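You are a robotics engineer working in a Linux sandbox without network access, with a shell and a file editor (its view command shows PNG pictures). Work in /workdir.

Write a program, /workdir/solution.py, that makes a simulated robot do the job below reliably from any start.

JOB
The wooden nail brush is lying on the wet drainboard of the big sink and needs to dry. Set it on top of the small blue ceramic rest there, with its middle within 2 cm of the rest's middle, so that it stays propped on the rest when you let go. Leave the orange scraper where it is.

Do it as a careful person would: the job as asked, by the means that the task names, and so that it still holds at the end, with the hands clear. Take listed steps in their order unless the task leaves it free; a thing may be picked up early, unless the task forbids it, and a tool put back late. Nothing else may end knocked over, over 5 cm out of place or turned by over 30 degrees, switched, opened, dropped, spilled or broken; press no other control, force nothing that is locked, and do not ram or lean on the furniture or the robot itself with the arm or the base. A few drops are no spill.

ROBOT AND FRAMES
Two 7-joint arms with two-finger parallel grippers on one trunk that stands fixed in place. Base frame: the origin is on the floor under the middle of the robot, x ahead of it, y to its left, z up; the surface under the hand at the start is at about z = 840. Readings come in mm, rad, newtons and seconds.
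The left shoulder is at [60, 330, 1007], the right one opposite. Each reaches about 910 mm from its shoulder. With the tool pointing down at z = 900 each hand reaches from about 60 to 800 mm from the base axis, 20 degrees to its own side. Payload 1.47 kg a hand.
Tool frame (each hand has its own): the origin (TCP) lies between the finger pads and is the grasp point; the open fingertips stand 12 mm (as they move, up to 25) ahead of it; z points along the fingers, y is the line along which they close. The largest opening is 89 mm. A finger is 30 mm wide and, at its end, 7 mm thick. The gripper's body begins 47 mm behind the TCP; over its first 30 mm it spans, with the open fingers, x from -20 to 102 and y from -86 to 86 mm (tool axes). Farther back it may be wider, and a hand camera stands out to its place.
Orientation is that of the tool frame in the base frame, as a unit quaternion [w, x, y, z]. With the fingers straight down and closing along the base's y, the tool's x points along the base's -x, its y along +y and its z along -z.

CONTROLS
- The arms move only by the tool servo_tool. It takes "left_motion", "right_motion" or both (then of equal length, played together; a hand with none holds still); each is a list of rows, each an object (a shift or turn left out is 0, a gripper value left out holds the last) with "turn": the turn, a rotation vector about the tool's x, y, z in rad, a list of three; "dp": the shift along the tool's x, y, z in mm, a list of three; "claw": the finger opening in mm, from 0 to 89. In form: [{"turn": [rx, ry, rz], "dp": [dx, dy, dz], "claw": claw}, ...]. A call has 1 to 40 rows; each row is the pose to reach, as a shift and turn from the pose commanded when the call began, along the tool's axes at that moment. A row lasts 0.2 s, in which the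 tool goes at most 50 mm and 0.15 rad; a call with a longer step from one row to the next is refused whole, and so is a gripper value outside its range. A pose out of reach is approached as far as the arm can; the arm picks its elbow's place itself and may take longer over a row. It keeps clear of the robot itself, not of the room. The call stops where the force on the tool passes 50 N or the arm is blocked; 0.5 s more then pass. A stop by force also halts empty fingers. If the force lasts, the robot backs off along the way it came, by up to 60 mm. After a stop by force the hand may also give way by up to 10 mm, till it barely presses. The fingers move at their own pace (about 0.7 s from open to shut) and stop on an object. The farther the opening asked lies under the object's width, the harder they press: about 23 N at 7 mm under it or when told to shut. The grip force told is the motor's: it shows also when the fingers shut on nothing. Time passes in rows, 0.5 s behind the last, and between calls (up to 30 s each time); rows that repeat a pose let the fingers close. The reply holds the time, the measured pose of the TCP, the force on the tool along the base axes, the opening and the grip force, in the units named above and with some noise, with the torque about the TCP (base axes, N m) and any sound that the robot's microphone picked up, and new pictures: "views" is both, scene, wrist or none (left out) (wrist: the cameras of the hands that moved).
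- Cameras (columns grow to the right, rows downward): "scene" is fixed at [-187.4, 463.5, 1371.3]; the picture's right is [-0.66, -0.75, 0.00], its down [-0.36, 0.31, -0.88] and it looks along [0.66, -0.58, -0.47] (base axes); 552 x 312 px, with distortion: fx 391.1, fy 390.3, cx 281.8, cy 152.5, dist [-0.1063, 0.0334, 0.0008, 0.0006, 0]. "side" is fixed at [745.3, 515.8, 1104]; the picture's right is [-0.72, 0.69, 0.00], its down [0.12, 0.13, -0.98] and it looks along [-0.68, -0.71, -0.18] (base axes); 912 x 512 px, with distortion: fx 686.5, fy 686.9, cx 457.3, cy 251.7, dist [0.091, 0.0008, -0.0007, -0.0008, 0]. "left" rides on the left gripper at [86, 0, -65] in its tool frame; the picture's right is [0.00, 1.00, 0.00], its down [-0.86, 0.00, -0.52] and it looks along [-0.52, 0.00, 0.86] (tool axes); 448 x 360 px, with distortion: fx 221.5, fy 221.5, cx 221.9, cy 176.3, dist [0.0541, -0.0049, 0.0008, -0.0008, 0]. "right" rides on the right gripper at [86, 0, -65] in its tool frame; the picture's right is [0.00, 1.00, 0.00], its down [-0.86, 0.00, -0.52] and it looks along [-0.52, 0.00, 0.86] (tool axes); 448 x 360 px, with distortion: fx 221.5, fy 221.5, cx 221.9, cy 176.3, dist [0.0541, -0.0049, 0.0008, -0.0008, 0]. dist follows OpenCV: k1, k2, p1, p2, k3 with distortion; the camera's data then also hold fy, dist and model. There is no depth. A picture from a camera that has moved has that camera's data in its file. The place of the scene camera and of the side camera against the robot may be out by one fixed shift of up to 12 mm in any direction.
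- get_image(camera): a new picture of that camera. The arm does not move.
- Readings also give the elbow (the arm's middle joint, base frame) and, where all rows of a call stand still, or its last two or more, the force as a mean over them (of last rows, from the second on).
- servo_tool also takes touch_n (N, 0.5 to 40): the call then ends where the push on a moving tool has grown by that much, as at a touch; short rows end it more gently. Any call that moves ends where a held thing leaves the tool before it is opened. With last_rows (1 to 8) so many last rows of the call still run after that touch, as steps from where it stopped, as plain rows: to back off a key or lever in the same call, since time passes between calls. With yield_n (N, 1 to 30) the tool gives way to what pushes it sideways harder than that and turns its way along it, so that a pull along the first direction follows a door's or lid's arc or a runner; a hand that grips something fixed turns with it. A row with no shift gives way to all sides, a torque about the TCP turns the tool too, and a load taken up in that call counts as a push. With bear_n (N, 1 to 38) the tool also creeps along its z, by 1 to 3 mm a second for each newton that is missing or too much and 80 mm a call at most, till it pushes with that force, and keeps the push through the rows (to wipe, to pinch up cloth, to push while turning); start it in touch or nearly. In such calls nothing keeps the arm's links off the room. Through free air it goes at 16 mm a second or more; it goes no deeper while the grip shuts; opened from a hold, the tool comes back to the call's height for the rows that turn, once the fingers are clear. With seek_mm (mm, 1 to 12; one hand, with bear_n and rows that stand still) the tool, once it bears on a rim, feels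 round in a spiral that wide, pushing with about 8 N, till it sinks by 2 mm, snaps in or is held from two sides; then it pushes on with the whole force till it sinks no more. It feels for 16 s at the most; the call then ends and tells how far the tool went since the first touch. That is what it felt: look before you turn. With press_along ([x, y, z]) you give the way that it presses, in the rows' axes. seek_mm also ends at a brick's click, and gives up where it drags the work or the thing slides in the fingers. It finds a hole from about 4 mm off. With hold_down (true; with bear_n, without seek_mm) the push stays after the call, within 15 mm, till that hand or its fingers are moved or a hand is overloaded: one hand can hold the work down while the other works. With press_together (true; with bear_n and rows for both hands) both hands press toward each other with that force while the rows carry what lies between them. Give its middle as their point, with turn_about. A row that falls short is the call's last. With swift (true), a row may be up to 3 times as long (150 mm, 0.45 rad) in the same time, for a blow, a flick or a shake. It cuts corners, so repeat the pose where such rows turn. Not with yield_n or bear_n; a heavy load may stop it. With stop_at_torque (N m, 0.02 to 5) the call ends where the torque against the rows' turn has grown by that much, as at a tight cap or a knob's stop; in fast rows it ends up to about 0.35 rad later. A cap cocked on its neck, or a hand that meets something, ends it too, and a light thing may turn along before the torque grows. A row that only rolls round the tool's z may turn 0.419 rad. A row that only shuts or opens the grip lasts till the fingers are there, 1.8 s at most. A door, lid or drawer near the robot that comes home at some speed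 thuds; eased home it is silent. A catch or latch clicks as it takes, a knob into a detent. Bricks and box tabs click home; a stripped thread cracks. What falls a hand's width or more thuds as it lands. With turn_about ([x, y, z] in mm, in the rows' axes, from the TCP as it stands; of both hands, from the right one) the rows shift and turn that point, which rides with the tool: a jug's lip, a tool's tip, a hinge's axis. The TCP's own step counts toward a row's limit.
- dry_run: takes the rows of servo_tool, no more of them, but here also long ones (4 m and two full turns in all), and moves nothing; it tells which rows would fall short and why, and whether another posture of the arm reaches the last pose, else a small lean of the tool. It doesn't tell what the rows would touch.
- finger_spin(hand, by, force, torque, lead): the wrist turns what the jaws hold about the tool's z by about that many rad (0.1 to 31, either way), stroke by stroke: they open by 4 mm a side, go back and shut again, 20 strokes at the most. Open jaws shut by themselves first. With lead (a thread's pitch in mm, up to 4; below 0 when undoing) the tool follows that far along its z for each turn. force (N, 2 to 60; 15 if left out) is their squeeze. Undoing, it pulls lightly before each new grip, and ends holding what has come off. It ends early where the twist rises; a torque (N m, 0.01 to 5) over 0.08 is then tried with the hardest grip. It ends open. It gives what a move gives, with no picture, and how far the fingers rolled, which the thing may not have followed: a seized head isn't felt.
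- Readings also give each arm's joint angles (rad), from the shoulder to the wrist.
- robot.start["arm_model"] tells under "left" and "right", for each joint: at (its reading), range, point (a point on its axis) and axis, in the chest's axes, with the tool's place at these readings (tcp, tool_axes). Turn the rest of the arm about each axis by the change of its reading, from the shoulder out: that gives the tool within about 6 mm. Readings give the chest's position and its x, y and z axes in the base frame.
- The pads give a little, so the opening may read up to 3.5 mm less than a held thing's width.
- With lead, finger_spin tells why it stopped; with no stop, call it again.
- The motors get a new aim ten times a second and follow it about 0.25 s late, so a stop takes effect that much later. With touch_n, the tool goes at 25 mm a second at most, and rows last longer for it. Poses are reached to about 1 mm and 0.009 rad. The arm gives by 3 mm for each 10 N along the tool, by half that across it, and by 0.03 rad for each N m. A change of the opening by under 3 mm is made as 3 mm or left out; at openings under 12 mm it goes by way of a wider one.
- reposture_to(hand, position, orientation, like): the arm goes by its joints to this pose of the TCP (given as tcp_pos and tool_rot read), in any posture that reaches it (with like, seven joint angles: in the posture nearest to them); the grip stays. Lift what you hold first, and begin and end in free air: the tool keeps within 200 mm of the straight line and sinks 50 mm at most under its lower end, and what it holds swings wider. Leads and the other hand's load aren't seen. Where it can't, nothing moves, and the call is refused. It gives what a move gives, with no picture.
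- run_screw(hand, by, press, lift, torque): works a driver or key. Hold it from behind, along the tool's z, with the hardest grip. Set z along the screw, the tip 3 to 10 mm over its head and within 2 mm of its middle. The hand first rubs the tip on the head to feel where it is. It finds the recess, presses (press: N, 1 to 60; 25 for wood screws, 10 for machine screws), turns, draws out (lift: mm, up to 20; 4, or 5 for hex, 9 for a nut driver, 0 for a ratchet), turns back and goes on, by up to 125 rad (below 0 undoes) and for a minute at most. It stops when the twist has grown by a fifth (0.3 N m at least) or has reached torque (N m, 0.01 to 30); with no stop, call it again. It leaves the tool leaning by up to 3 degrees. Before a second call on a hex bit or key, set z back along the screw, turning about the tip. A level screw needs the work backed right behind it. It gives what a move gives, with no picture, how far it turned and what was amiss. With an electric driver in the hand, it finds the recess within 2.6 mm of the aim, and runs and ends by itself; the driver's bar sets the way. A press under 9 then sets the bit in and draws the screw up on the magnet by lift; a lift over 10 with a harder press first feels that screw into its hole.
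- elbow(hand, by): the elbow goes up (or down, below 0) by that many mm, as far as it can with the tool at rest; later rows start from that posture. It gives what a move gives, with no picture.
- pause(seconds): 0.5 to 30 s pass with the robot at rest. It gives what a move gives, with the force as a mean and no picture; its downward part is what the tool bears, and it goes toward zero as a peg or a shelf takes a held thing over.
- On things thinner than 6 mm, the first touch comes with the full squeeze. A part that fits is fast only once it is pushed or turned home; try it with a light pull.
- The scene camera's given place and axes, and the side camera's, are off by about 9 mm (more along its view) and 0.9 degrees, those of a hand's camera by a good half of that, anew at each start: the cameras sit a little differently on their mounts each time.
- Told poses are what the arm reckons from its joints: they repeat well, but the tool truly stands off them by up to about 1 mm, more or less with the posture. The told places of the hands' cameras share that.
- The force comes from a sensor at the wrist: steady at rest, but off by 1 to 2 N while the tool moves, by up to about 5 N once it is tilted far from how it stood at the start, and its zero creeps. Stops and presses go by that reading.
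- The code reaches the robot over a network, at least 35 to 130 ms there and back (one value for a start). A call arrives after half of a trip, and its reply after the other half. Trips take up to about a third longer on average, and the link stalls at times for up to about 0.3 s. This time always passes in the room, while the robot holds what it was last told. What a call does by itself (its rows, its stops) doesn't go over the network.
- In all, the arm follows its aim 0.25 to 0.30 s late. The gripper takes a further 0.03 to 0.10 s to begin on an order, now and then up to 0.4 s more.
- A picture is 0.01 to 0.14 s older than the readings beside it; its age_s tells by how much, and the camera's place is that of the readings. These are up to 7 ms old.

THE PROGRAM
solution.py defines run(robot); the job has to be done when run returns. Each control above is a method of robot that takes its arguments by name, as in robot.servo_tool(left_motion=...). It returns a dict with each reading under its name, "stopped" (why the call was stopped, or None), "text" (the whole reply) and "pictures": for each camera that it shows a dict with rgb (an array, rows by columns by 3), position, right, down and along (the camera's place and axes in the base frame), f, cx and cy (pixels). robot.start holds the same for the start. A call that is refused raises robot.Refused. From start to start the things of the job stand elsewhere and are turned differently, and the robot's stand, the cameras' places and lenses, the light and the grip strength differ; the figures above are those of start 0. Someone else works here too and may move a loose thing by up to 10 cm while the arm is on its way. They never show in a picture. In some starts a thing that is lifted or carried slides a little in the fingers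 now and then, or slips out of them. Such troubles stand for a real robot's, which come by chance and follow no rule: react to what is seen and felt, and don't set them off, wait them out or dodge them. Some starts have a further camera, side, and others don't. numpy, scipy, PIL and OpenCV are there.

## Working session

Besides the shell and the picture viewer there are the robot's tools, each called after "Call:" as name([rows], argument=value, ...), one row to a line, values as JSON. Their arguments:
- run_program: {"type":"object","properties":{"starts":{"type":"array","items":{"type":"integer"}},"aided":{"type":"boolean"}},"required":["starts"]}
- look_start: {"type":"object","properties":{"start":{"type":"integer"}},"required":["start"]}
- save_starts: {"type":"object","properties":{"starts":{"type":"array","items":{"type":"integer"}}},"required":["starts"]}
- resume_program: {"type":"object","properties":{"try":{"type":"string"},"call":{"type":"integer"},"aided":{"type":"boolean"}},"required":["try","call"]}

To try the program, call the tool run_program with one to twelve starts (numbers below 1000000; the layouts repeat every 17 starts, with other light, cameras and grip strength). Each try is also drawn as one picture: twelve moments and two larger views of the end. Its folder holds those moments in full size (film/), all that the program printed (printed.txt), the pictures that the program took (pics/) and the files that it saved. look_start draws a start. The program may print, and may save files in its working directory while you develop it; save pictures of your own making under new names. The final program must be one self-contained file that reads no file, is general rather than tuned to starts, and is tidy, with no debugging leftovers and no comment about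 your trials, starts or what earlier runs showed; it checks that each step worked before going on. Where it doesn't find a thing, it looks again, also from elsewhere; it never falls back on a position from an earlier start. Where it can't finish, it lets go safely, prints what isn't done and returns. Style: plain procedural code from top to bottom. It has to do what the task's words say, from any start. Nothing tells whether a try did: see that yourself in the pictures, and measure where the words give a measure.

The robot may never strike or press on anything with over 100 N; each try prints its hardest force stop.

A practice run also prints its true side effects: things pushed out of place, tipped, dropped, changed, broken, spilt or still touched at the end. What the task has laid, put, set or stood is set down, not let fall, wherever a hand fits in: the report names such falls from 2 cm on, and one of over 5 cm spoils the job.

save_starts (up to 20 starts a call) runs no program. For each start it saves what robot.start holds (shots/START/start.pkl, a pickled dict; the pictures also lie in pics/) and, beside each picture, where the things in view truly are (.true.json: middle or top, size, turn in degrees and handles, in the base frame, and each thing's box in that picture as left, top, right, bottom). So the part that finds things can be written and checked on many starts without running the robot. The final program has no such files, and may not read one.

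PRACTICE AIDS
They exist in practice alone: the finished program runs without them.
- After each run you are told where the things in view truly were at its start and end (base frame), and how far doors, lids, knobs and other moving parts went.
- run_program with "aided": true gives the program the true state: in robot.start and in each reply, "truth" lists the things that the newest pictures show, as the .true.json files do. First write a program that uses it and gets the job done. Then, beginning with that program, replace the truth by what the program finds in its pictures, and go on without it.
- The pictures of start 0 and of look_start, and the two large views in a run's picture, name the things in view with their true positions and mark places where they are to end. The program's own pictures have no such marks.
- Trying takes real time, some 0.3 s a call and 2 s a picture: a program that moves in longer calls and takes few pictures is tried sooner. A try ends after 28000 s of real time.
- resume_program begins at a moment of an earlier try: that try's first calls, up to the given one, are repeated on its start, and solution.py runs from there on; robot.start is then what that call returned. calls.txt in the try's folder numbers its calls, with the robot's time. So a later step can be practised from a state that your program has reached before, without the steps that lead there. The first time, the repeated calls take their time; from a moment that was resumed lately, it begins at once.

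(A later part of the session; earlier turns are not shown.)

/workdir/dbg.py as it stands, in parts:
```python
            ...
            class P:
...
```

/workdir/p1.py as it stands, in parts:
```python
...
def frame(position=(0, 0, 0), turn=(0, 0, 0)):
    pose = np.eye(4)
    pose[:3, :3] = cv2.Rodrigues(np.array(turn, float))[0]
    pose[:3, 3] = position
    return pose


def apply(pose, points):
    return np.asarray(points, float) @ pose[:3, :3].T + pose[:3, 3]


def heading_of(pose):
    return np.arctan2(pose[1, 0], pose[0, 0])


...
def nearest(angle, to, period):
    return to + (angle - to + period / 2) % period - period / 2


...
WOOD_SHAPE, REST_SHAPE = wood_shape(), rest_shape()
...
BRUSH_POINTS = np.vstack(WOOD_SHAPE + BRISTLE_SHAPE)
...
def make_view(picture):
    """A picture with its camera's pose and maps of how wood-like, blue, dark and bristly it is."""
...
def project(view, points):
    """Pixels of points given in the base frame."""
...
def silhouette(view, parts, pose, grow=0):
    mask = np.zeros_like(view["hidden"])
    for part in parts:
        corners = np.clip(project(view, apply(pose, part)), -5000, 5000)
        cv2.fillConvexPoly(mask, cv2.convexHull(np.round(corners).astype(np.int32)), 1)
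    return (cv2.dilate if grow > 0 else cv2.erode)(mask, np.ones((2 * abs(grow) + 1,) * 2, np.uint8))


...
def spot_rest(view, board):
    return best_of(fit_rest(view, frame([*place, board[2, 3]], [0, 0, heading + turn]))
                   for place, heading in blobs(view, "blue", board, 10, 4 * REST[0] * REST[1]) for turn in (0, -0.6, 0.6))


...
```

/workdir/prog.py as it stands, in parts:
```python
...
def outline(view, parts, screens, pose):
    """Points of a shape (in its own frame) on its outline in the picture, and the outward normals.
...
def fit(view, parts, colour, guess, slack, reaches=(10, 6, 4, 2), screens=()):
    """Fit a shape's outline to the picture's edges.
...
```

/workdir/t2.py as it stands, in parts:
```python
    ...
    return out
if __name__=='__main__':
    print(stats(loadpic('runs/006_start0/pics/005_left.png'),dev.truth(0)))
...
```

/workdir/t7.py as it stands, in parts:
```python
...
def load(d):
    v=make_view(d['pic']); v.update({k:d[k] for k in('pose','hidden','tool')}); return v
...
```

```bash
cd /workdir && cat p2.py && cat dbg.py && cat t11.py && cat t8.py
```

```text
# ---------------------------------------------------------------- moving

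def tool_pose(station):
    return frame(station[:3], [0, 0, station[3]]) @ frame(turn=[0, np.pi + station[4], 0])


def raised(station, by):
    return station + [0, 0, by, 0, 0]


def tool_now(job, hand):
    w, x, y, z = job["now"][hand + "_tool_rot"]
    return frame(job["now"][hand + "_tcp_pos"], Rotation.from_quat([x, y, z, w]).as_rotvec())


def station_now(job, hand):
    """The heading counts on through whole turns, so that the wrist is not wound up."""
    tool = tool_now(job, hand)
    heading = nearest(np.arctan2(-tool[0, 1], tool[1, 1]), job["heading"][hand], 2 * np.pi)
    return np.r_[tool[:3, 3], heading, np.arctan2(tool[2, 0], -tool[2, 2])]


def opening_now(job, hand):
    return job["now"][hand + "_gripper_width"]


def rows_for(job, hand, stations, claw=None):
    start, rows, turn = inv(tool_now(job, hand)), [], np.zeros(3)
    for station in stations:
        step = start @ tool_pose(station)
        short = Rotation.from_matrix(step[:3, :3]).as_rotvec()
        long = short * (1 - 2 * np.pi / max(norm(short), 1e-9))
        turn = min(short, long, key=lambda option: norm(option - turn))
        rows.append({"dp": step[:3, 3].tolist(), "turn": turn.tolist()})
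        if claw is not None:
            rows[-1]["claw"] = float(claw)
    return rows


def servo(job, hand, rows, **options):
    job["now"] = job["robot"].servo_tool(**{hand + "_motion": rows}, **options)
    job["heading"][hand] = station_now(job, hand)[3]
    return job["now"]["stopped"]


def move(job, hand, goal, claw=None, pace=30.0):
    """Go to a station in a straight line, easing in and out. Tells whether the hand got there."""
    for _ in range(8):
        start = station_now(job, hand)
        way = goal - start
        count = max(norm(way[:3]) / pace, norm(way[3:]) / 0.09, 1.0)
        share = min(1.0, 26 / count)
        t = np.linspace(0, 1, int(np.ceil(count * share)) + 1)[1:]
        if servo(job, hand, rows_for(job, hand, start + np.outer(t * t * (3 - 2 * t), way * share), claw)):
            return False
        if share == 1.0:
            break
    miss = goal - station_now(job, hand)
    return norm(miss[:3]) < 6 and norm(miss[3:]) < 0.05


def feel(job, hand, goal, pace, force=2.5):
    """Go slowly to a station. Tells whether a touch stopped the hand on the way."""
    start = station_now(job, hand)
    count = int(np.clip(np.ceil(max(norm((goal - start)[:3]) / pace, norm((goal - start)[3:]) / 0.05)), 1, 40))
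    return bool(servo(job, hand, rows_for(job, hand, np.linspace(start, goal, count + 1)[1:]), touch_n=force))


def set_claw(job, hand, opening):
    servo(job, hand, [{"claw": float(opening)}] * 3)
    return opening_now(job, hand)


def reachable(job, hand, stations):
    path = [station_now(job, hand)]
    for station in stations:
        path += list(np.linspace(path[-1], station, int(abs(station[3] - path[-1][3]) / 0.8) + 2)[1:])
    try:
        return "short" not in job["robot"].dry_run(**{hand + "_motion": rows_for(job, hand, path[1:])})["text"]
    except job["robot"].Refused:
        return False


# ---- DEV LOGGING
def _wrap():
    import functools, time
    g=globals(); last={}
    def err(pose,name):
        t=last.get(name)
        if pose is None: return 'None'
        s=f"{np.round(pose[:3,3],1)} h{np.degrees(heading_of(pose)):.1f} roll{np.degrees(roll_of(pose)):.1f} pitch{np.degrees(np.arcsin(pose[2,0])):.1f}"
        if t: s+=f" ERR {np.round(pose[:3,3]-t['centre'] if name=='nail brush' else pose[:3,3]-t['centre']+[0,0,7.3],1)} {np.degrees(nearest(heading_of(pose)-np.radians(t['yaw']),0,np.pi)):.1f} truetilt {t['tilt']}"
        return s
    def mk(name):
        f=g[name]
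        def w(*a,**k):
            r=f(*a,**k)
            job=a[0] if isinstance(a[0],dict) and 'robot' in a[0] else None
            if name=='servo':
                for t in job['now'].get('truth',[]): last[t['name']]=t
                if r: print(f"   [{job['now']['time']:.1f}] stopped: {r[:110]}",np.round(station_now(job,a[1]),2))
            elif name in('spot_brush','spot_rest'): print('   ',name,'hand' if 'tool' in a[0] else 'fixed',err(r[0],'nail brush' if name=='spot_brush' else 'chopstick rest'),f'q{r[1]:.2f}')
            elif name=='follow_brush':
                if len(a)<3: print('    follow',err(r,'nail brush'))
            elif name=='look_at_hold': print('    hold',r is not None,np.round(job['hold'][:3,3],1),f"pitch {np.degrees(np.arctan(job['hold'][2,0]/job['hold'][0,0])):.1f} w {opening_now(job,job['hand'])}",err(job['brush'],'nail brush'))
            elif name=='fit_mount': print('    mount',np.round((inv(a[2])@r[0])[:3,3],1),round(r[1],2))
            elif name=='find_board': print('    board',np.round(r[0][:2,3],1),round(np.degrees(heading_of(r[0])),1),round(r[1],2))
            elif name=='reachable':
                if not r: print('    unreachable',np.round(a[2][-1],2))
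            elif name=='choose_placing': print(f"[{job['now']['time']:.1f}]",name,None if r is None else (np.round(r,2),'room',np.round(clearance(job,r,42,job['hold']),1),'off',np.round(apply(inv(job['rest']),(tool_pose(r)@job['hold'])[:3,3]),1),'phi',round(np.degrees(nearest(r[3]-heading_of(job['rest']),0,np.pi)))))
            elif name=='get_ready': print(f"[{job['now']['time']:.1f}]",name,r and (r[0],np.round(r[2],2),np.round(r[1][:3,3],1)))
            elif name=='choose_route': print('    route',[np.round(s[:3]).tolist() for s in r])
            elif name=='carry': print(f"[{job['now']['time']:.1f}]",name,r,np.round(station_now(job,a[1]),2))
            else: print(f"[{job['now']['time']:.1f}]",name,r)
            return r
        g[name]=w
    for n in 'servo spot_brush spot_rest look_at_hold fit_mount find_board reachable choose_placing get_ready pick_up carry lower_onto_rest let_go stays_on_rest follow_brush choose_route search put_back'.split(): mk(n)
    SPOT.update(brush=g['spot_brush'],rest=g['spot_rest'])
    store=[]; hv=g['hand_view']
    def hand_view(job,hand,picture):
        v=hv(job,hand,picture)
        store.append(dict(pic=picture,pose=v['pose'].copy(),hidden=v['hidden'].copy(),tool=v['tool'].copy(),hold=None if job['hold'] is None else job['hold'].copy(),
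            opening=opening_now(job,hand),truth=job['now'].get('truth'),board=job.get('board'),time=job['now']['time'],rest=job.get('rest')))
        return v
    g['hand_view']=hand_view
    r0=g['run']
    def run(robot):
        np.set_printoptions(suppress=True)
        if robot.start['time']>0.5:
            class P:
                def __init__(s,r): s.r=r
                def __getattr__(s,n): return getattr(s.r,n)
            real=robot; robot=P(real)
            robot.start=real.servo_tool(left_motion=[{"dp":[0,0,0]}],right_motion=[{"dp":[0,0,0]}],views="both")
        for t in robot.start.get('truth',[]): last[t['name']]=t
        import io,contextlib
        buf=io.StringIO()
        try:
            with contextlib.redirect_stdout(buf): r0(robot)
        finally:
            import pickle; pickle.dump(store,open('views.pkl','wb'))
            open('log.txt','w').write(buf.getvalue())
            print('\n'.join(l for l in buf.getvalue().splitlines() if l[:1] not in '[ '))
    g['run']=run
_wrap()
exec(open('p1.py').read())
import pickle,sys
np.set_printoptions(suppress=True)
ims=[]
for r in sys.argv[1:]:
    n=0
    for k,d in enumerate(pickle.load(open(f'runs/{r}/views.pkl','rb'))):
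        t=[x for x in d['truth'] or [] if x['name']=='chopstick rest']
        if d['hold'] is None or d['opening']>40 or not t or n>=3: continue
        t=t[0]; c=np.array(t['centre'],float); c[2]=840
        if not 55<norm((d['tool'][:3,3]-c)[:2])<110 or d['tool'][2,3]<890: continue
        v=make_view(d['pic']); v.update({k:d[k] for k in('pose','hidden','tool')})
        v['hidden']=v['hidden']|silhouette(v,[BRUSH_POINTS],d['tool']@d['hold'],1)
        p,q=spot_rest(v,d['board'])
        if q>0.6: continue
        n+=1; g=frame(c,[0,0,np.radians(t['yaw'])]); pp,s,u=fit(v,REST_SHAPE,'blue',g,(30,30,.5,.1,.1,40))
        print(r,k,'q %.2f'%q,'from truth: sight %.2f support %.2f blue %.2f'%(s,u,mean_in(v,'blue',silhouette(v,REST_SHAPE,pp))),np.round(pp[:3,3]-c,1),'blobs',len(blobs(v,'blue',d['board'],10,4*REST[0]*REST[1])))
        im=d['pic']['rgb'][...,::-1].copy(); cv2.drawContours(im,cv2.findContours(silhouette(v,REST_SHAPE,g),0,1)[0],-1,(0,255,0),1)
        ims.append(np.vstack([im,np.repeat((v['blue']*255*(1-.6*v['hidden'])).astype(np.uint8)[...,None],3,2)[::2,::1]]))
ims=ims[:8]; ims+=[ims[0]*0]*(8-len(ims))
cv2.imwrite('v/t11.png',cv2.resize(np.vstack([np.hstack(ims[:4]),np.hstack(ims[4:])]),None,fx=.85,fy=.85))
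# regression of spot_brush on logged hand views; args: source edit "old=>new" (or -), run globs
import sys,glob,pickle,os
os.environ['OMP_NUM_THREADS']='1'
src=open('p1.py').read()
for e in sys.argv[1].split(';;'):
    if '=>' in e:
        a,b=e.split('=>'); assert a in src,a; src=src.replace(a,b)
exec(src); cv2.setNumThreads(1)
np.set_printoptions(suppress=True)
def one(f):
    out=[]
    for k,d in enumerate(pickle.load(open(f,'rb'))):
        if 'tool' not in d or d.get('board') is None or not d.get('truth'): continue
        t=[x for x in d['truth'] if x['name']=='nail brush']
        if not t or t[0]['tilt']>5: continue
        t=t[0]; v=make_view(d['pic']); v.update({k:d[k] for k in('pose','hidden','tool')})
        c=np.array(t['centre'],float); px=project(v,c); H,W=v['hidden'].shape
        if not(30<px[0]<W-30 and 30<px[1]<H-30): continue
        dist=norm(d['tool'][:3,3]-c)
        if dist<35:
            g=frame(c+[1,1,0],[0,0,np.radians(t['yaw'])]); p,q=fit_brush(v,g,(6,6,3,4,8,6),.3); kind='held' if d['opening']<40 else 'open'
            if not q: p=None
        else:
            p,q=spot_brush(v,d['board']); kind='near' if dist<90 else 'mid' if dist<190 else 'far'
        out.append((kind,f.split('/')[1],k,None if p is None else (norm((p[:3,3]-c)[:2]),p[2,3]-c[2],abs(np.degrees(np.arcsin(p[2,0]))),abs(np.degrees(roll_of(p))),q)))
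    return out
from multiprocessing import Pool
files=sorted(f for g in sys.argv[2:] for f in glob.glob(f'runs/{g}/views.pkl'))
with Pool(os.cpu_count()) as P: R=sum(P.map(one,files),[])
for kind in('held','open','near','mid','far'):
    r=[x for x in R if x[0]==kind]; a=np.array([x[3] for x in r if x[3]])
    print(kind,len(r),'none',sum(x[3] is None for x in r),'| xy,z,pitch,roll,q mean',np.round(abs(a).mean(0),2),'max',np.round(abs(a).max(0)[:4],1),'qmin %.2f'%a[:,4].min(),'zbias %.1f'%a[:,1].mean())
    for x in r:
        if x[3] is None or (kind in('held','open','near') and (x[3][0]>3 or abs(x[3][1])>3.5 or x[3][2]>5)) or x[3][3]>20: print('    ',x[1],x[2],None if x[3] is None else np.round(x[3],1))
```

```bash
cd /workdir && cat p3.py
```

```text
# ---------------------------------------------------------------- planning

def hand_points(opening):
    """Points on the outside of the hand, in the tool frame."""
    tip, half = fingertip(opening), opening / 2
    profile = [(8, 0), (8, 7), (8, 14), (10.7, 15), (10.7, 26), (11, 37), (17, 42), (30, 58), (44, 72)]
    fingers = [box((-15, 0, 15), (-half - out, half + out), [tip - up]) for out, up in profile]
    return np.vstack(fingers + [box((-38, 38), (-50, 0, 50), [-47]), box((70, 102), (-20, 20), [-47]),
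                                box([-68], (-20, 20), [-72]), box((-55, 55), (-55, 55), (-150, -280))])


def clearance(job, station, opening, hold=None, shifts=((0, 0, 0),)):
    """How far the hand and what it holds stay from the rim and the backsplash, for each shift of the station."""
    points = hand_points(opening)
    if hold is not None:
        points = np.vstack([points, apply(hold, BRUSH_POINTS)])
    points = apply(tool_pose(station), points) + np.asarray(shifts, float)[:, None]
    x, y, z = np.moveaxis(apply(inv(job["board"]), points), -1, 0)
    inside = np.minimum(x - FRONT_RIM, y - SIDE_RIM) + RIM_RADIUS
    above = z - RIM_HEIGHT + RIM_RADIUS
    rim = np.hypot(np.maximum(inside, 0), np.maximum(above, 0)) + np.minimum(np.maximum(inside, above), 0)
    return np.minimum(rim - RIM_RADIUS, BACKSPLASH - x).min(1)


def room_at_rest(job, station, opening):
    """How far the fingers, and the gap between them, stay from the rest."""
    top = box(np.linspace(-REST[0], REST[0], 9), (-REST[1], REST[1]), [REST[2]])
    x, y, z = apply(inv(tool_pose(station)) @ job["rest"], top).T
    return np.max([abs(x) - 15, abs(y) - opening / 2 - 9, z - fingertip(opening)], 0).min()


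def widest_opening(job, station, openings):
    return next((opening for opening in openings
                 if clearance(job, station, opening)[0] > 4 and room_at_rest(job, station, opening) > 1), openings[-1])


def strain(job, hand, station):
    """A cost that rises as the arm nears its full stretch or the wrist the end of its roll."""
    shoulder = apply(inv(tool_pose(station)), SHOULDER[hand])
    stretch = np.hypot(norm(shoulder[:2]) - 76, shoulder[2] + 247)
    now = station_now(job, hand)
    bearing = [np.arctan2(s[1] - SHOULDER[hand][1], s[0] - SHOULDER[hand][0]) for s in (now, station)]
    turn = station[3] - now[3] - (bearing[1] - bearing[0])
    roll = job["now"][hand + "_joint angles"][6] + (turn if hand == "left" else -turn)
    return 0.4 * max(stretch - 600, 0) + 20 * max(stretch - 635, 0) + 60 * max(abs(roll) - 2.7, 0)


def new_hold(lean, gap, shift):
    """The brush's pose in the tool frame for a grasp with this lean, gap under the fingertips and shift off its middle."""
    pad_height = gap + (fingertip(2 * BRUSH[1]) - PAD) * np.cos(lean) + 15 * np.sin(lean)
    return frame([0, 0, PAD]) @ inv(tool_pose([-shift, 0, pad_height - BRUSH[2], 0, lean]))


def station_for(hold, middle, heading):
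    """The station at which the held brush lies level, with its middle here."""
    station = np.array([0, 0, 0, heading, np.arctan(hold[2, 0] / hold[0, 0])])
    station[:3] = middle - apply(tool_pose(station), hold[:3, 3])
    return station


def basin_risk(job, station, hold):
    """A cost for holding the brush near the edge of the basin."""
    return max(apply(inv(job["board"]) @ tool_pose(station), hold[:3, 3])[1] + 50, 0)


def rest_risk(job, station, hold):
    """A cost for holding the brush over the rest."""
    spine = apply(tool_pose(station) @ hold, box((-35, 0, 35), [0], [0]))
    return max(55 - norm((spine - job["rest"][:3, 3])[:, :2], axis=1).min(), 0)


def choose_route(job, hand, goal):
    """The stations of a low, level way to the goal that keeps off the rim and, if it can, off the rest and the basin."""
    hold, start = job["hold"], station_now(job, hand)
    start[2] = goal[2]
    across = np.array([start[1] - goal[1], goal[0] - start[0], 0]) / max(norm((goal - start)[:2]), 100)
    wanted = min(6, *(clearance(job, station, 2 * BRUSH[1], hold)[0] for station in (start, goal))) - 1
    best_cost, best = np.inf, None
    for extra, aside, turned in itertools.product((0, 12, 24, 36, 50), (0, 50, -50, 100, -100), (0.5, 0, 1)):
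        straight = aside == 0 and turned == 0.5
        between = np.r_[(start + goal)[:3] / 2 + aside * across, (start + turned * (goal - start))[3:]]
        cost = 2 * extra + (0 if straight else 4 + strain(job, hand, between))
        if cost < best_cost:
            path = raised(np.vstack([np.linspace(start, between, 8, endpoint=False), np.linspace(between, goal, 9)]), extra)
            room = min(clearance(job, station, 2 * BRUSH[1], hold)[0] for station in path)
            risk = np.array([rest_risk(job, station, hold) + 2 * basin_risk(job, station, hold) for station in path])
            cost += 40 * max(wanted - room, 0)
            cost += norm(np.diff(path[:, :2], axis=0), axis=1) @ (0.1 + 0.005 * (risk[1:] + risk[:-1]))
            if cost < best_cost:
                best_cost, best = cost, path[::16 if straight else 8]
    return best


def viewpoints(job, hand, hold, end):
    """Costs and stations, best first, for looking at the rest before going to a station on it."""
    around = frame(job["rest"][:3, 3], [0, 0, end[3]])
    shifts = apply(around, [[along * (1 + 0.7 * end[4]), across, 0] for along, across in VIEW_OFFSETS]) - end[:3]
    shifts[:, 2] = CARRY_HEIGHT
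    options = []
    for (_, across), shift, room in zip(VIEW_OFFSETS, shifts, clearance(job, end, 2 * BRUSH[1], hold, shifts)):
        station = end + np.r_[shift, 0, 0]
        cost = (8 * max(10 - room, 0) + strain(job, hand, station) + 0.7 * basin_risk(job, station, hold)
                + 0.12 * abs(across) + 0.1 * norm(station[:2] - job["brush"][:2, 3]))
        options.append((cost, station))
    return sorted(options, key=lambda option: option[0])


def placings(job, hand, hold):
    """Costs and stations for laying the brush on the rest.

    Best is centred and lengthwise, or crosswise for a brush on its side. Near the rim or the end of
    the reach it may go askew or a little off centre.
    """
    rest = job["rest"]
    offsets = box(np.linspace(-12, 12, 9), np.linspace(-3, 3, 5), [0])
    shifts = offsets @ rest[:3, :3].T
    middle = apply(rest, [0, 0, REST[2] + half_height(job["brush"])])
    first = nearest(heading_of(rest), job["heading"][hand], np.pi)
    options = []
    for skew in np.radians(np.arange(-360, 361, 10)):
        station = station_for(hold, middle, first + skew)
        cost = strain(job, hand, station)
        cost += 60 * abs(np.cos(skew)) if on_its_side(job["brush"]) else 14 * abs(np.sin(skew))
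        if cost < 150:
            cost += viewpoints(job, hand, hold, station)[0][0]
            room = clearance(job, station, 42, hold, shifts) - job["margin"]
            costs = cost + offsets ** 2 @ [0.1, 1.2, 0] + 2 * np.maximum(10 - room, 0) + 10 * np.maximum(2 - room, 0)
            options.append((costs.min(), station + np.r_[shifts[costs.argmin()], 0, 0]))
    return options


def grasps(job, hand):
    """Plans for the whole job with this hand, best first: cost, hold, grasp station and station on the rest."""
    brush, heading = job["brush"], job["heading"][hand]
    gaps = (6, 10) if on_its_back(brush) else (7, 17)
    plans = []
    for shift, lean, gap in itertools.product((0, 18, 32), (0.0, 0.25, 0.45, 0.62), gaps):
        hold = new_hold(lean, gap, shift)
        base_cost = shift + 40 * lean + 1.5 * gap + 30 * sum(np.allclose(hold, other) for other in job["poor_holds"])
        if plans and base_cost > min(plan[0] for plan in plans):
            continue
        ends = placings(job, hand, hold)
        for half_turns in range(-2, 3):
            grasp = station_for(hold, brush[:3, 3], nearest(heading_of(brush), heading, np.pi) + half_turns * np.pi)
            cost = (base_cost + 2 * abs(grasp[3] - heading)
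                    + strain(job, hand, grasp) + strain(job, hand, raised(grasp, LOOK_HEIGHT))
                    + 4 * max(8 - clearance(job, grasp, 46)[0], 0) + 15 * max(2 - room_at_rest(job, grasp, 50), 0))
            plans += [(cost + end_cost + 3 * abs(end[3] - grasp[3]), hold, grasp, end) for end_cost, end in ends]
    return sorted((plan for plan in plans if plan[0] < 400), key=lambda plan: plan[0])


def choose_grasp(job, hand):
    for _, hold, grasp, end in grasps(job, hand)[:40]:
        _, viewpoint = viewpoints(job, hand, hold, end)[0]
        if reachable(job, hand, [raised(grasp, LOOK_HEIGHT), grasp, raised(grasp, 60), viewpoint, end]):
            return hold, grasp
    return None


def choose_placing(job, hand):
    heading = job["heading"][hand]
    options = sorted(placings(job, hand, job["hold"]), key=lambda option: option[0] + 6 * abs(option[1][3] - heading))
    for _, end in options[:20]:
        if reachable(job, hand, [viewpoints(job, hand, job["hold"], end)[0][1], end]):
            return end
    return None


# ---------------------------------------------------------------- looking

def hand_view(job, hand, picture):
    """A view of a hand camera. Open fingers in sight tell how the camera sits on its mount."""
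    view, tool, opening = make_view(picture), tool_now(job, hand), opening_now(job, hand)
    mount = job["mounts"].setdefault(hand, {"told": inv(tool) @ view["pose"], "fitted": None, "support": 0.35})
    if opening > OPEN - 2 and mount["support"] < 0.95:
        fitted, support = fit_mount(view, tool, mount["told"], opening)
        if support > mount["support"]:
            mount.update(fitted=fitted, support=support)
    view["tool"] = tool
    view["pose"] = tool @ (mount["told"] if mount["fitted"] is None else mount["fitted"])
    knuckles = [box((-18, 18), s * (opening / 2 + np.array([-2, 25])), fingertip(opening) - np.array([36, 60]))
                for s in (-1, 1)]
    view["hidden"] = silhouette(view, finger_shape(opening) + knuckles, tool, grow=2)
    return view


def look(job, hand):
    servo(job, hand, [{"dp": [0, 0, 0]}], views="wrist")
    return hand_view(job, hand, job["now"]["pictures"][hand])


def fixed_views(job):
    names = [name for name in job["robot"].start["pictures"] if name not in SHOULDER]
    return [make_view(job["robot"].get_image(camera=name)["pictures"][name]) for name in names]


def spot_in(job, thing, views):
    """The thing's pose from the view that shows it best; the hand cameras are the more exact."""
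    best, best_quality = None, 0.0
    for view in views:
        pose, quality = SPOT[thing](view, job["board"])
        quality *= 1.0 if "tool" in view else 0.7
        if quality > best_quality:
            best, best_quality = pose, quality
    return best


def travel(job, hand, goal, claw=OPEN):
    """Take the empty hand to a station by way of the air over the rim."""
    start = station_now(job, hand)
    safe = job["board"][2, 3] + RIM_HEIGHT + 60
    if start[2] < safe:
        move(job, hand, raised(start, safe - start[2]), pace=15)
    return move(job, hand, goal, claw)


def use_hand(job, hand):
    """Make room for this hand: the other goes out to its own side."""
    if job["hand"] != hand:
        idle = OTHER[hand]
        travel(job, idle, np.array([300, np.sign(SHOULDER[idle][1]) * 450, 1100, job["heading"][idle], 0]))
        job["hand"] = hand


def look_over(job, hand, point, height):
    """A view of a point of the board from above, with the hand turned only as far as its wrist needs."""
    options = []
    for heading in job["heading"][hand] + np.radians(np.arange(-180, 181, 30)):
        for back in (0.3 * height, 0.7 * height, 1.2 * height):
            station = np.array([point[0] - back * np.cos(heading), point[1] - back * np.sin(heading),
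                                job["board"][2, 3] + height, heading, 0])
            if clearance(job, station, OPEN)[0] > 40 and station[0] > 250:
                cost = strain(job, hand, station) + 8 * abs(heading - job["heading"][hand]) + 0.05 * back
                options.append((cost, station))
    for _, station in sorted(options, key=lambda option: option[0])[:8]:
        if reachable(job, hand, [station]):
            travel(job, hand, station)
            break
    return look(job, hand)


def search(job, thing):
    """Look for a thing with all cameras, and then from places along the board."""
    hand = job["hand"] or "right"
    views = [look(job, "left"), look(job, "right")] + fixed_views(job)
    job[thing] = spot_in(job, thing, views)
    for x, y in ((150, -195), (400, -195), (580, -195), (60, -320), (60, -70), (330, -330), (330, -60)):
        if job[thing] is None:
            use_hand(job, hand)
            job[thing] = spot_in(job, thing, [look_over(job, hand, apply(job["board"], [x, y, 0]), 220)])
    return job[thing] is not None


def survey(job):
    """Find the board, the brush and the rest in the first pictures, and the board from elsewhere if need be."""
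    pictures = job["robot"].start["pictures"]
    job["overviews"] = [hand_view(job, hand, pictures[hand]) for hand in SHOULDER]
    fixed = [make_view(picture) for name, picture in pictures.items() if name not in SHOULDER]
    job["board"], contrast = find_board(job["overviews"])
    for hand, y in (("left", 200), ("right", -100)):
        if contrast < 0.2:
            use_hand(job, hand)
            travel(job, hand, np.array([380, y, 1200, job["heading"][hand], 0]))
            job["overviews"].append(look(job, hand))
            job["board"], contrast = find_board(job["overviews"])
    for thing in SPOT:
        job[thing] = spot_in(job, thing, job["overviews"] + fixed)
    return contrast >= 0.2


def same_place(a, b, distance, angle):
    return norm(a[:2, 3] - b[:2, 3]) < distance and abs(a[:3, 0] @ b[:3, 0]) > np.cos(angle)


def rest_has_moved(job, view):
    """Take the rest's pose from a view that shows it well. Tells whether it is no longer where it was."""
    expected, (rest, quality) = job["rest"], spot_rest(view, job["board"])
    if quality > 0.7:
        job["rest"] = rest
    return not same_place(job["rest"], expected, 10, 0.3)


def holding(job, hand):
    return GRIP + 3 < opening_now(job, hand) < 2 * BRUSH[1] + 5 and job["now"][hand + "_grasp_force"] > 4


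def look_at_hold(job, hand):
    """Update where the brush sits in the fingers. Gives the view with the brush masked, or None if it is not there."""
    if not holding(job, hand):
        return None
    view = look(job, hand)
    tool, middle = view["tool"], job["hold"][:3, 3]
    slack, pitches = (12, 1, 8, 0.3, 12, 0.5), (0, -0.25, 0.25, -0.5, 0.5)
    if on_its_back(tool @ job["hold"]):       # the bristles hide the far end, and with it the pitch
        slack, pitches = (6, 1, 4, 0.3, 0.3, 0.5), (0,)
    guesses = [tool @ frame(middle + [x, 0, z], [0, pitch, 0]) @ frame(-middle) @ job["hold"]
               for pitch in pitches for z in (0, 9, 18) for x in (0, -14, 14)]
    brush = follow_brush(view, guesses, slack)
    if brush is None or not holding(job, hand):
        return None
    job["hold"], job["brush"] = inv(tool) @ brush, brush
    view["hidden"] |= silhouette(view, [BRUSH_POINTS], brush, grow=1)
    return view


# ---------------------------------------------------------------- the steps of the job

def pick_up(job, hand, hold, grasp):
    """Come down on the brush in stages, looking at each, and take it. Tells whether it is in the hand."""
    opening = widest_opening(job, grasp, (58, 52, 47, 43))
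    for height in (LOOK_HEIGHT, 48, 0):
        if height == LOOK_HEIGHT:
            arrived = travel(job, hand, raised(grasp, height))
        elif height:
            arrived = move(job, hand, raised(grasp, height), opening, pace=15)
        else:
            move(job, hand, raised(grasp, 42), pace=5)
            arrived = not feel(job, hand, grasp, pace=3.5, force=4) or station_now(job, hand)[2] < grasp[2] + 4
        if not arrived:
            job["poor_holds"].append(hold)
        view, expected = look(job, hand), job["brush"]
        job["brush"] = spot_brush(view, job["board"])[0] if height else follow_brush(view, [expected])
        if (rest_has_moved(job, view) or not arrived or job["brush"] is None
                or not same_place(job["brush"], expected, 9 + height / 7, 0.15)):
            print("Things are not where they were, or the way to the brush is blocked; planning anew.")
            return False
        grasp = station_for(hold, job["brush"][:3, 3], nearest(heading_of(job["brush"]), grasp[3], np.pi))
    set_claw(job, hand, GRIP)
    seen = (inv(tool_now(job, hand) @ hold) @ job["brush"])[:3, :3]
    squared = max(Rotation.create_group("O"), key=lambda turn: (turn.as_matrix() * seen).sum())
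    job["hold"], job["origin"] = hold @ frame(turn=squared.as_rotvec()), station_now(job, hand)
    if look_at_hold(job, hand):
        return True
    print("The fingers did not get the brush; trying again.")
    set_claw(job, hand, opening)
    job["hold"] = job["brush"] = None
    return False


def carry(job, hand, goal):
    """Carry the brush to a station, no higher than it takes to clear the rest and the rim."""
    lifted, *route = choose_route(job, hand, goal)
    if lifted[2] > station_now(job, hand)[2] + 3:
        move(job, hand, lifted, pace=10)
    return all(holding(job, hand) and move(job, hand, station, pace=20) for station in route) and holding(job, hand)


def confirm_rest(job, view):
    """Tells whether the view past the held brush shows the rest where it was expected."""
    expected, (rest, quality) = job["rest"], spot_rest(view, job["board"])
    if rest is None:
        print("The rest is not in sight; looking for it.")
        rest = spot_in(job, "rest", fixed_views(job))
    if rest is not None:
        job["rest"] = rest
    return quality > 0 and same_place(rest, expected, 15 if quality > 0.6 else 3, 0.3)


def over_rest(job, brush):
    """Whether the brush lies level, with its middle well inside the rest's top and at the height of lying on it."""
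    x, y, z = apply(inv(job["rest"]), brush[:3, 3])
    askew = min(abs(nearest(roll_of(brush), lie, 2 * np.pi) - lie) for lie in LIES)
    return abs(x) < 16 and abs(y) < 5.5 and abs(z - REST[2] - half_height(brush)) < 6 and abs(brush[2, 0]) < 0.12 and askew < 0.2


def lower_onto_rest(job, hand, end):
    """Lower the brush till it touches. Tells whether it is the rest that bears it, in the right place."""
    middle = (tool_pose(end) @ job["hold"])[:3, 3]
    view = carry(job, hand, raised(end, CARRY_HEIGHT)) and look_at_hold(job, hand)
    if not view or rest_has_moved(job, view):
        return False
    end = station_for(job["hold"], middle, end[3])
    move(job, hand, raised(end, max(station_now(job, hand)[2] - end[2], 10)), pace=5)
    touched = feel(job, hand, raised(end, 5), pace=3) or feel(job, hand, raised(end, -7), pace=0.8, force=2)
    if not look_at_hold(job, hand):
        return False
    if touched and job["brush"][2, 3] > middle[2] + 5:
        job["margin"] += 3
        return False
    return touched and over_rest(job, job["brush"])


def let_go(job, hand):
    """Open a little and see whether the brush stays put; if it tips, take hold of it again."""
    before = job["brush"]
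    set_claw(job, hand, widest_opening(job, station_now(job, hand), (48, 45, 42)))
    after = follow_brush(look(job, hand), [before])
    if after is not None and same_place(after, before, 6 if on_its_side(before) else 3, 0.1) and over_rest(job, after):
        job["hold"] = None
        return True
    print("The brush does not stay put; taking hold of it again.")
    set_claw(job, hand, GRIP)
    return False


def set_on_rest(job, hand):
    """Bring the held brush to the rest and leave it there. Tells whether that worked."""
    for rank in (0, 0, 1, 2, 0, 0):
        end = choose_placing(job, hand)
        if end is None:
            return False
        options = viewpoints(job, hand, job["hold"], end)
        options = [station for cost, station in options if cost < options[0][0] + 30]
        carry(job, hand, options[rank % len(options)])
        view = look_at_hold(job, hand)
        if view is None:
            return False
        if confirm_rest(job, view):
            end = choose_placing(job, hand)
            if end is not None and lower_onto_rest(job, hand, end) and let_go(job, hand):
                return True
            if not holding(job, hand):
                return False
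    job["rest_in_doubt"] = True
    return False


def put_back(job, hand):
    """Set the brush down where it was taken, if it is still in the hand, and open the fingers."""
    if holding(job, hand):
        print("Setting the brush down again.")
        origin = job["origin"]
        if carry(job, hand, raised(origin, REST[2] + CARRY_HEIGHT)):
            feel(job, hand, raised(origin, -20), pace=2)
    else:
        print("The brush has slipped out of the fingers; looking for it.")
    set_claw(job, hand, widest_opening(job, station_now(job, hand), (52, 47, 43)))
    job["hold"] = job["brush"] = None


def draw_back(job, hand):
    """Lift the empty hand straight up to where it overlooks the place under it."""
    here = station_now(job, hand)
    rise = job["board"][2, 3] + 30 + LOOK_HEIGHT - here[2]
    if rise > 80:
        move(job, hand, raised(here, 36), pace=6)
    if rise > 0:
        move(job, hand, raised(here, rise), pace=15)
    set_claw(job, hand, OPEN)


def stays_on_rest(job, hand):
    """Lift the fingers clear, wait, and see whether the brush lies on the rest."""
    move(job, hand, raised(station_now(job, hand), 48), pace=6)
    job["robot"].pause(seconds=1.5)
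    view = look(job, hand)
    job["brush"], _ = spot_brush(view, job["board"])
    rest_has_moved(job, view)
    return job["brush"] is not None and over_rest(job, job["brush"])


def get_ready(job):
    """Choose the hand and its grasp. A hand that is new to the job first takes a look over the board."""
    plans = {hand: grasps(job, hand) for hand in SHOULDER}
    hands = sorted((hand for hand in plans if plans[hand]), key=lambda hand: plans[hand][0][0] + 25 * (hand != job["hand"]))
    for hand in hands:
        use_hand(job, hand)
        if hand not in job["checked"]:
            job["checked"].add(hand)
            view = look_over(job, hand, apply(job["board"], [220, -195, 0]), 200)
            job["overviews"].append(view)
            job["board"], _ = find_board(job["overviews"])
            for thing in SPOT:
                pose, quality = SPOT[thing](view, job["board"])
                if quality > 0.75:
                    job[thing] = pose
        plan = choose_grasp(job, hand)
        if plan is not None:
            return hand, *plan
    return None


def do_job(job):
    """Returns what is not done, or None."""
    if not survey(job):
        return "the drainboard was not found"
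    for _ in range(15):
        if job.pop("rest_in_doubt", False):
            job["rest"] = None
        for thing in SPOT:
            if job[thing] is None and not search(job, thing):
                return f"the {thing} was not found"
        plan = get_ready(job)
        if plan is None:
            return "neither hand reaches both the brush and the rest"
        hand, hold, grasp = plan
        done = pick_up(job, hand, hold, grasp) and set_on_rest(job, hand) and stays_on_rest(job, hand)
        if holding(job, hand):
            job["poor_holds"].append(hold)
        if job["hold"] is not None:
            put_back(job, hand)
        draw_back(job, hand)
        if done:
            return None
    return "the brush could not be set on the rest"


def run(robot):
    job = {"robot": robot, "now": robot.start, "heading": {"left": 0.0, "right": 0.0}, "mounts": {},
           "hand": None, "checked": set(), "hold": None, "poor_holds": [], "margin": 0.0}
    try:
        trouble = do_job(job)
    except robot.Refused as refusal:
        trouble = f"a move was refused ({refusal})"
        if job["hold"] is not None:
            put_back(job, job["hand"])
        if job["hand"]:
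            draw_back(job, job["hand"])
    print(f"Not done: {trouble}." if trouble else "The brush lies on the rest.")
```

```bash
cd /workdir && ls runs && ls runs/023*/views.pkl | wc -l && cat > t12.py <<'EOF'
# regression of spot_rest on logged hand views; args: source edit "old=>new" (or -), run globs
import sys,glob,pickle,os
os.environ['OMP_NUM_THREADS']='1'
src=open('p1.py').read()
for e in sys.argv[1].split(';;'):
    if '=>' in e:
        a,b=e.split('=>'); assert a in src,a; src=src.replace(a,b)
exec(src); cv2.setNumThreads(1)
np.set_printoptions(suppress=True)
def views(f):
    for k,d in enumerate(pickle.load(open(f,'rb'))):
        if 'tool' not in d or d.get('board') is None or not d.get('truth'): continue
        t=[x for x in d['truth'] if x['name']=='chopstick rest']
        if not t: continue
        t=t[0]; v=make_view(d['pic']); v.update({k:d[k] for k in('pose','hidden','tool')})
        c=np.array(t['centre'],float); c[2]=840; g=frame(c,[0,0,np.radians(t['yaw'])])
        px=project(v,c); H,W=v['hidden'].shape
        if not(15<px[0]<W-15 and 15<px[1]<H-15): continue
        held=d['hold'] is not None and d['opening']<40
        if held: v['hidden']=v['hidden']|silhouette(v,[BRUSH_POINTS],d['tool']@d['hold'],1)
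        sil=silhouette(v,REST_SHAPE,g); cover=v['hidden'].copy()
        b=[x for x in d['truth'] if x['name']=='nail brush']
        if b and not held: cover|=silhouette(v,[BRUSH_POINTS],frame(b[0]['centre'],[0,0,np.radians(b[0]['yaw'])]))
        vis=(sil>cover).sum()/max(sil.sum(),1)
        dist=norm((d['tool'][:3,3]-c))
        kind=('held' if held else 'near' if dist<190 else 'far')+('' if vis>0.9 else '-part' if vis>.1 else '-hid')
        yield k,d,v,g,kind
def one(f):
    out=[]
    for k,d,v,g,kind in views(f):
        p,q=spot_rest(v,d['board'])
        out.append((kind,f.split('/')[1],k,None if p is None else (norm((p[:3,3]-g[:3,3])[:2]),abs(apply(inv(g),p[:3,3])[1]),abs(np.degrees(nearest(heading_of(p)-heading_of(g),0,np.pi))),q)))
    return out
if __name__=='__main__':
    from multiprocessing import Pool
    files=sorted(f for g in sys.argv[2:] for f in glob.glob(f'runs/{g}/views.pkl'))
    with Pool(os.cpu_count()) as P: R=sum(P.map(one,files),[])
    pickle.dump(R,open('t12.pkl','wb'))
    for kind in sorted({x[0] for x in R}):
        r=[x for x in R if x[0]==kind]; a=np.array([x[3] for x in r if x[3]] or [[0,0,0,0]])
        good=a[a[:,3]>.7] if (a[:,3]>.7).any() else a*0
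        print(kind,len(r),'none',sum(x[3] is None for x in r),'q<.6:',(a[:,3]<.6).sum(),'| xy,across,yaw,q mean',np.round(a.mean(0),2),'max',np.round(a.max(0)[:3],1),'max(q>.7)',np.round(good.max(0)[:3],1))
        if kind in('held','near'):
            print('     ',' '.join(f"{x[1]}:{x[2]}"+('' if x[3] is None else f"({x[3][0]:.1f},{x[3][3]:.2f})") for x in r if x[3] is None or x[3][3]<.6 or x[3][0]>3))
EOF
time python t12.py - '019*' '020*' '021*' '022*' '023*'
```

```text
002_start0
003_start0
003_start10
003_start13
003_start2
004_start12
004_start14
004_start3
005_start11
005_start6
006_start0
006_start1
007_start0
008_start12
008_start14
008_start15
008_start16
008_start3
008_start5
009_start0
010_start0
011_start16
012_start0
013_start16
014_start16
015_start0
016_start16
017_start0
018_start0
019_start17
019_start18
019_start19
019_start20
019_start21
019_start22
019_start23
019_start24
019_start25
019_start26
019_start27
019_start28
020_start29
020_start30
020_start31
020_start32
020_start33
020_start37
020_start39
020_start41
020_start46
020_start48
020_start49
020_start50
021_start32
021_start49
021_start66
021_start83
022_start100
022_start117
022_start134
022_start32
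022_start49
022_start52
022_start54
022_start56
022_start60
022_start63
022_start65
022_start83
023_start100
023_start134
023_start32
023_start56
023_start67
023_start71
023_start73
023_start75
023_start77
023_start80
023_start82
023_start90
12
far 46 none 5 q<.6: 5 | xy,across,yaw,q mean [2.92 2.25 1.41 0.77] max [12.5 12.4  6.8] max(q>.7) [12.5 12.4  4.7]
far-part 3 none 2 q<.6: 1 | xy,across,yaw,q mean [2.21 1.49 1.84 0.34] max [2.2 1.5 1.8] max(q>.7) [0. 0. 0.]
held 69 none 38 q<.6: 5 | xy,across,yaw,q mean [1.33 0.62 0.42 0.79] max [8.8 2.3 1.9] max(q>.7) [1.6 1.5 0.9]
      022_start56:6 022_start56:21 022_start56:29 023_start56:6 023_start56:7 023_start56:8 023_start56:9 023_start56:10 023_start56:11 023_start56:12 023_start56:20 023_start56:23(1.6,0.56) 023_start56:27 023_start56:28 023_start56:36 023_start56:37 023_start56:38 023_start56:39 023_start56:40 023_start56:41 023_start56:42 023_start56:50 023_start56:51 023_start56:52 023_start56:53 023_start56:54 023_start56:55 023_start56:56 023_start56:64 023_start56:65 023_start56:66 023_start56:67(2.2,0.55) 023_start67:12(7.1,0.50) 023_start77:9 023_start77:10 023_start77:11(8.8,0.48) 023_start77:12(1.2,0.48) 023_start82:7 023_start82:8 023_start82:9 023_start82:10 023_start82:11 023_start82:12
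held-hid 57 none 57 q<.6: 1 | xy,across,yaw,q mean [0. 0. 0. 0.] max [0 0 0] max(q>.7) [0 0 0]
held-part 10 none 7 q<.6: 0 | xy,across,yaw,q mean [1.06 0.57 0.63 0.71] max [1.3 1.1 0.8] max(q>.7) [1.2 1.1 0.8]
near 45 none 17 q<.6: 6 | xy,across,yaw,q mean [2.24 1.53 2.28 0.66] max [6.9 3.3 4.9] max(q>.7) [2.8 2.5 4.2]
      022_start56:4 022_start56:5 022_start56:13 022_start56:14 022_start56:15 022_start56:16(3.1,0.57) 022_start56:18 022_start56:19 022_start56:20 022_start56:28 023_start56:4 023_start56:5 023_start56:14(3.0,0.59) 023_start56:16(3.0,0.57) 023_start56:18(0.8,0.56) 023_start56:19 023_start56:34 023_start56:35 023_start56:47(3.1,0.64) 023_start56:48 023_start56:49 023_start56:58(3.5,0.61) 023_start56:60(3.6,0.61) 023_start56:63 023_start67:11(6.9,0.49) 023_start77:6(2.7,0.58)
near-hid 52 none 52 q<.6: 1 | xy,across,yaw,q mean [0. 0. 0. 0.] max [0 0 0] max(q>.7) [0 0 0]
near-part 13 none 12 q<.6: 1 | xy,across,yaw,q mean [6.4  1.58 2.92 0.44] max [6.4 1.6 2.9] max(q>.7) [0. 0. 0.]
real	0m13.162s
user	0m22.500s
sys	0m0.509s
```

```bash
cd /workdir && cat > t13.py <<'EOF'
# zoomed crops of the rest: args run:k ...
import sys,pickle
sys.argv=[sys.argv[0],'-']+sys.argv[1:]
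__name__='x'
exec(open('t12.py').read())
ims=[]
for a in sys.argv[2:]:
    r,kk=a.split(':')
    for k,d,v,g,kind in views(f'runs/{r}/views.pkl'):
        if k!=int(kk): continue
        c=project(v,g[:3,3]+[0,0,7]); S=4;R=45
        M=np.array([[S,0,S*(R-c[0])],[0,S,S*(R-c[1])]],float)
        w=lambda im,f=cv2.INTER_LINEAR:cv2.warpAffine(im,M,(2*R*S,2*R*S),flags=f)
        im=w((255*(d['pic']['rgb'][...,::-1]/255.)**.6).astype(np.uint8))
        bl=w(np.repeat((v['blue']*255*(1-.6*v['hidden'])).astype(np.uint8)[...,None],3,2))
        p,s,u=fit(v,REST_SHAPE,'blue',g,(30,30,.5,.1,.1,40))
        for pose,col in((g,(0,255,0)),(p,(0,0,255))):
            pts,_=outline(v,REST_SHAPE,(),pose)
            for q in project(v,apply(pose,pts))@M[:,:2].T+M[:,2]: cv2.circle(bl,tuple(int(x) for x in q),1,col,-1)
        cv2.putText(im,f'{a[4:]} s{s:.2f} u{u:.2f}',(4,16),0,.5,(0,255,255),1)
        ims.append(np.vstack([im,bl]))
ims+=[ims[0]*0]*(-len(ims)%4)
cv2.imwrite('v/t13.png',np.vstack([np.hstack(ims[i:i+4]) for i in range(0,len(ims),4)]))
EOF
python t13.py 023_start56:4 023_start56:6 023_start56:9 023_start56:23 023_start67:12 023_start77:9 023_start82:7 023_start82:10
```

```text
(no output)
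```

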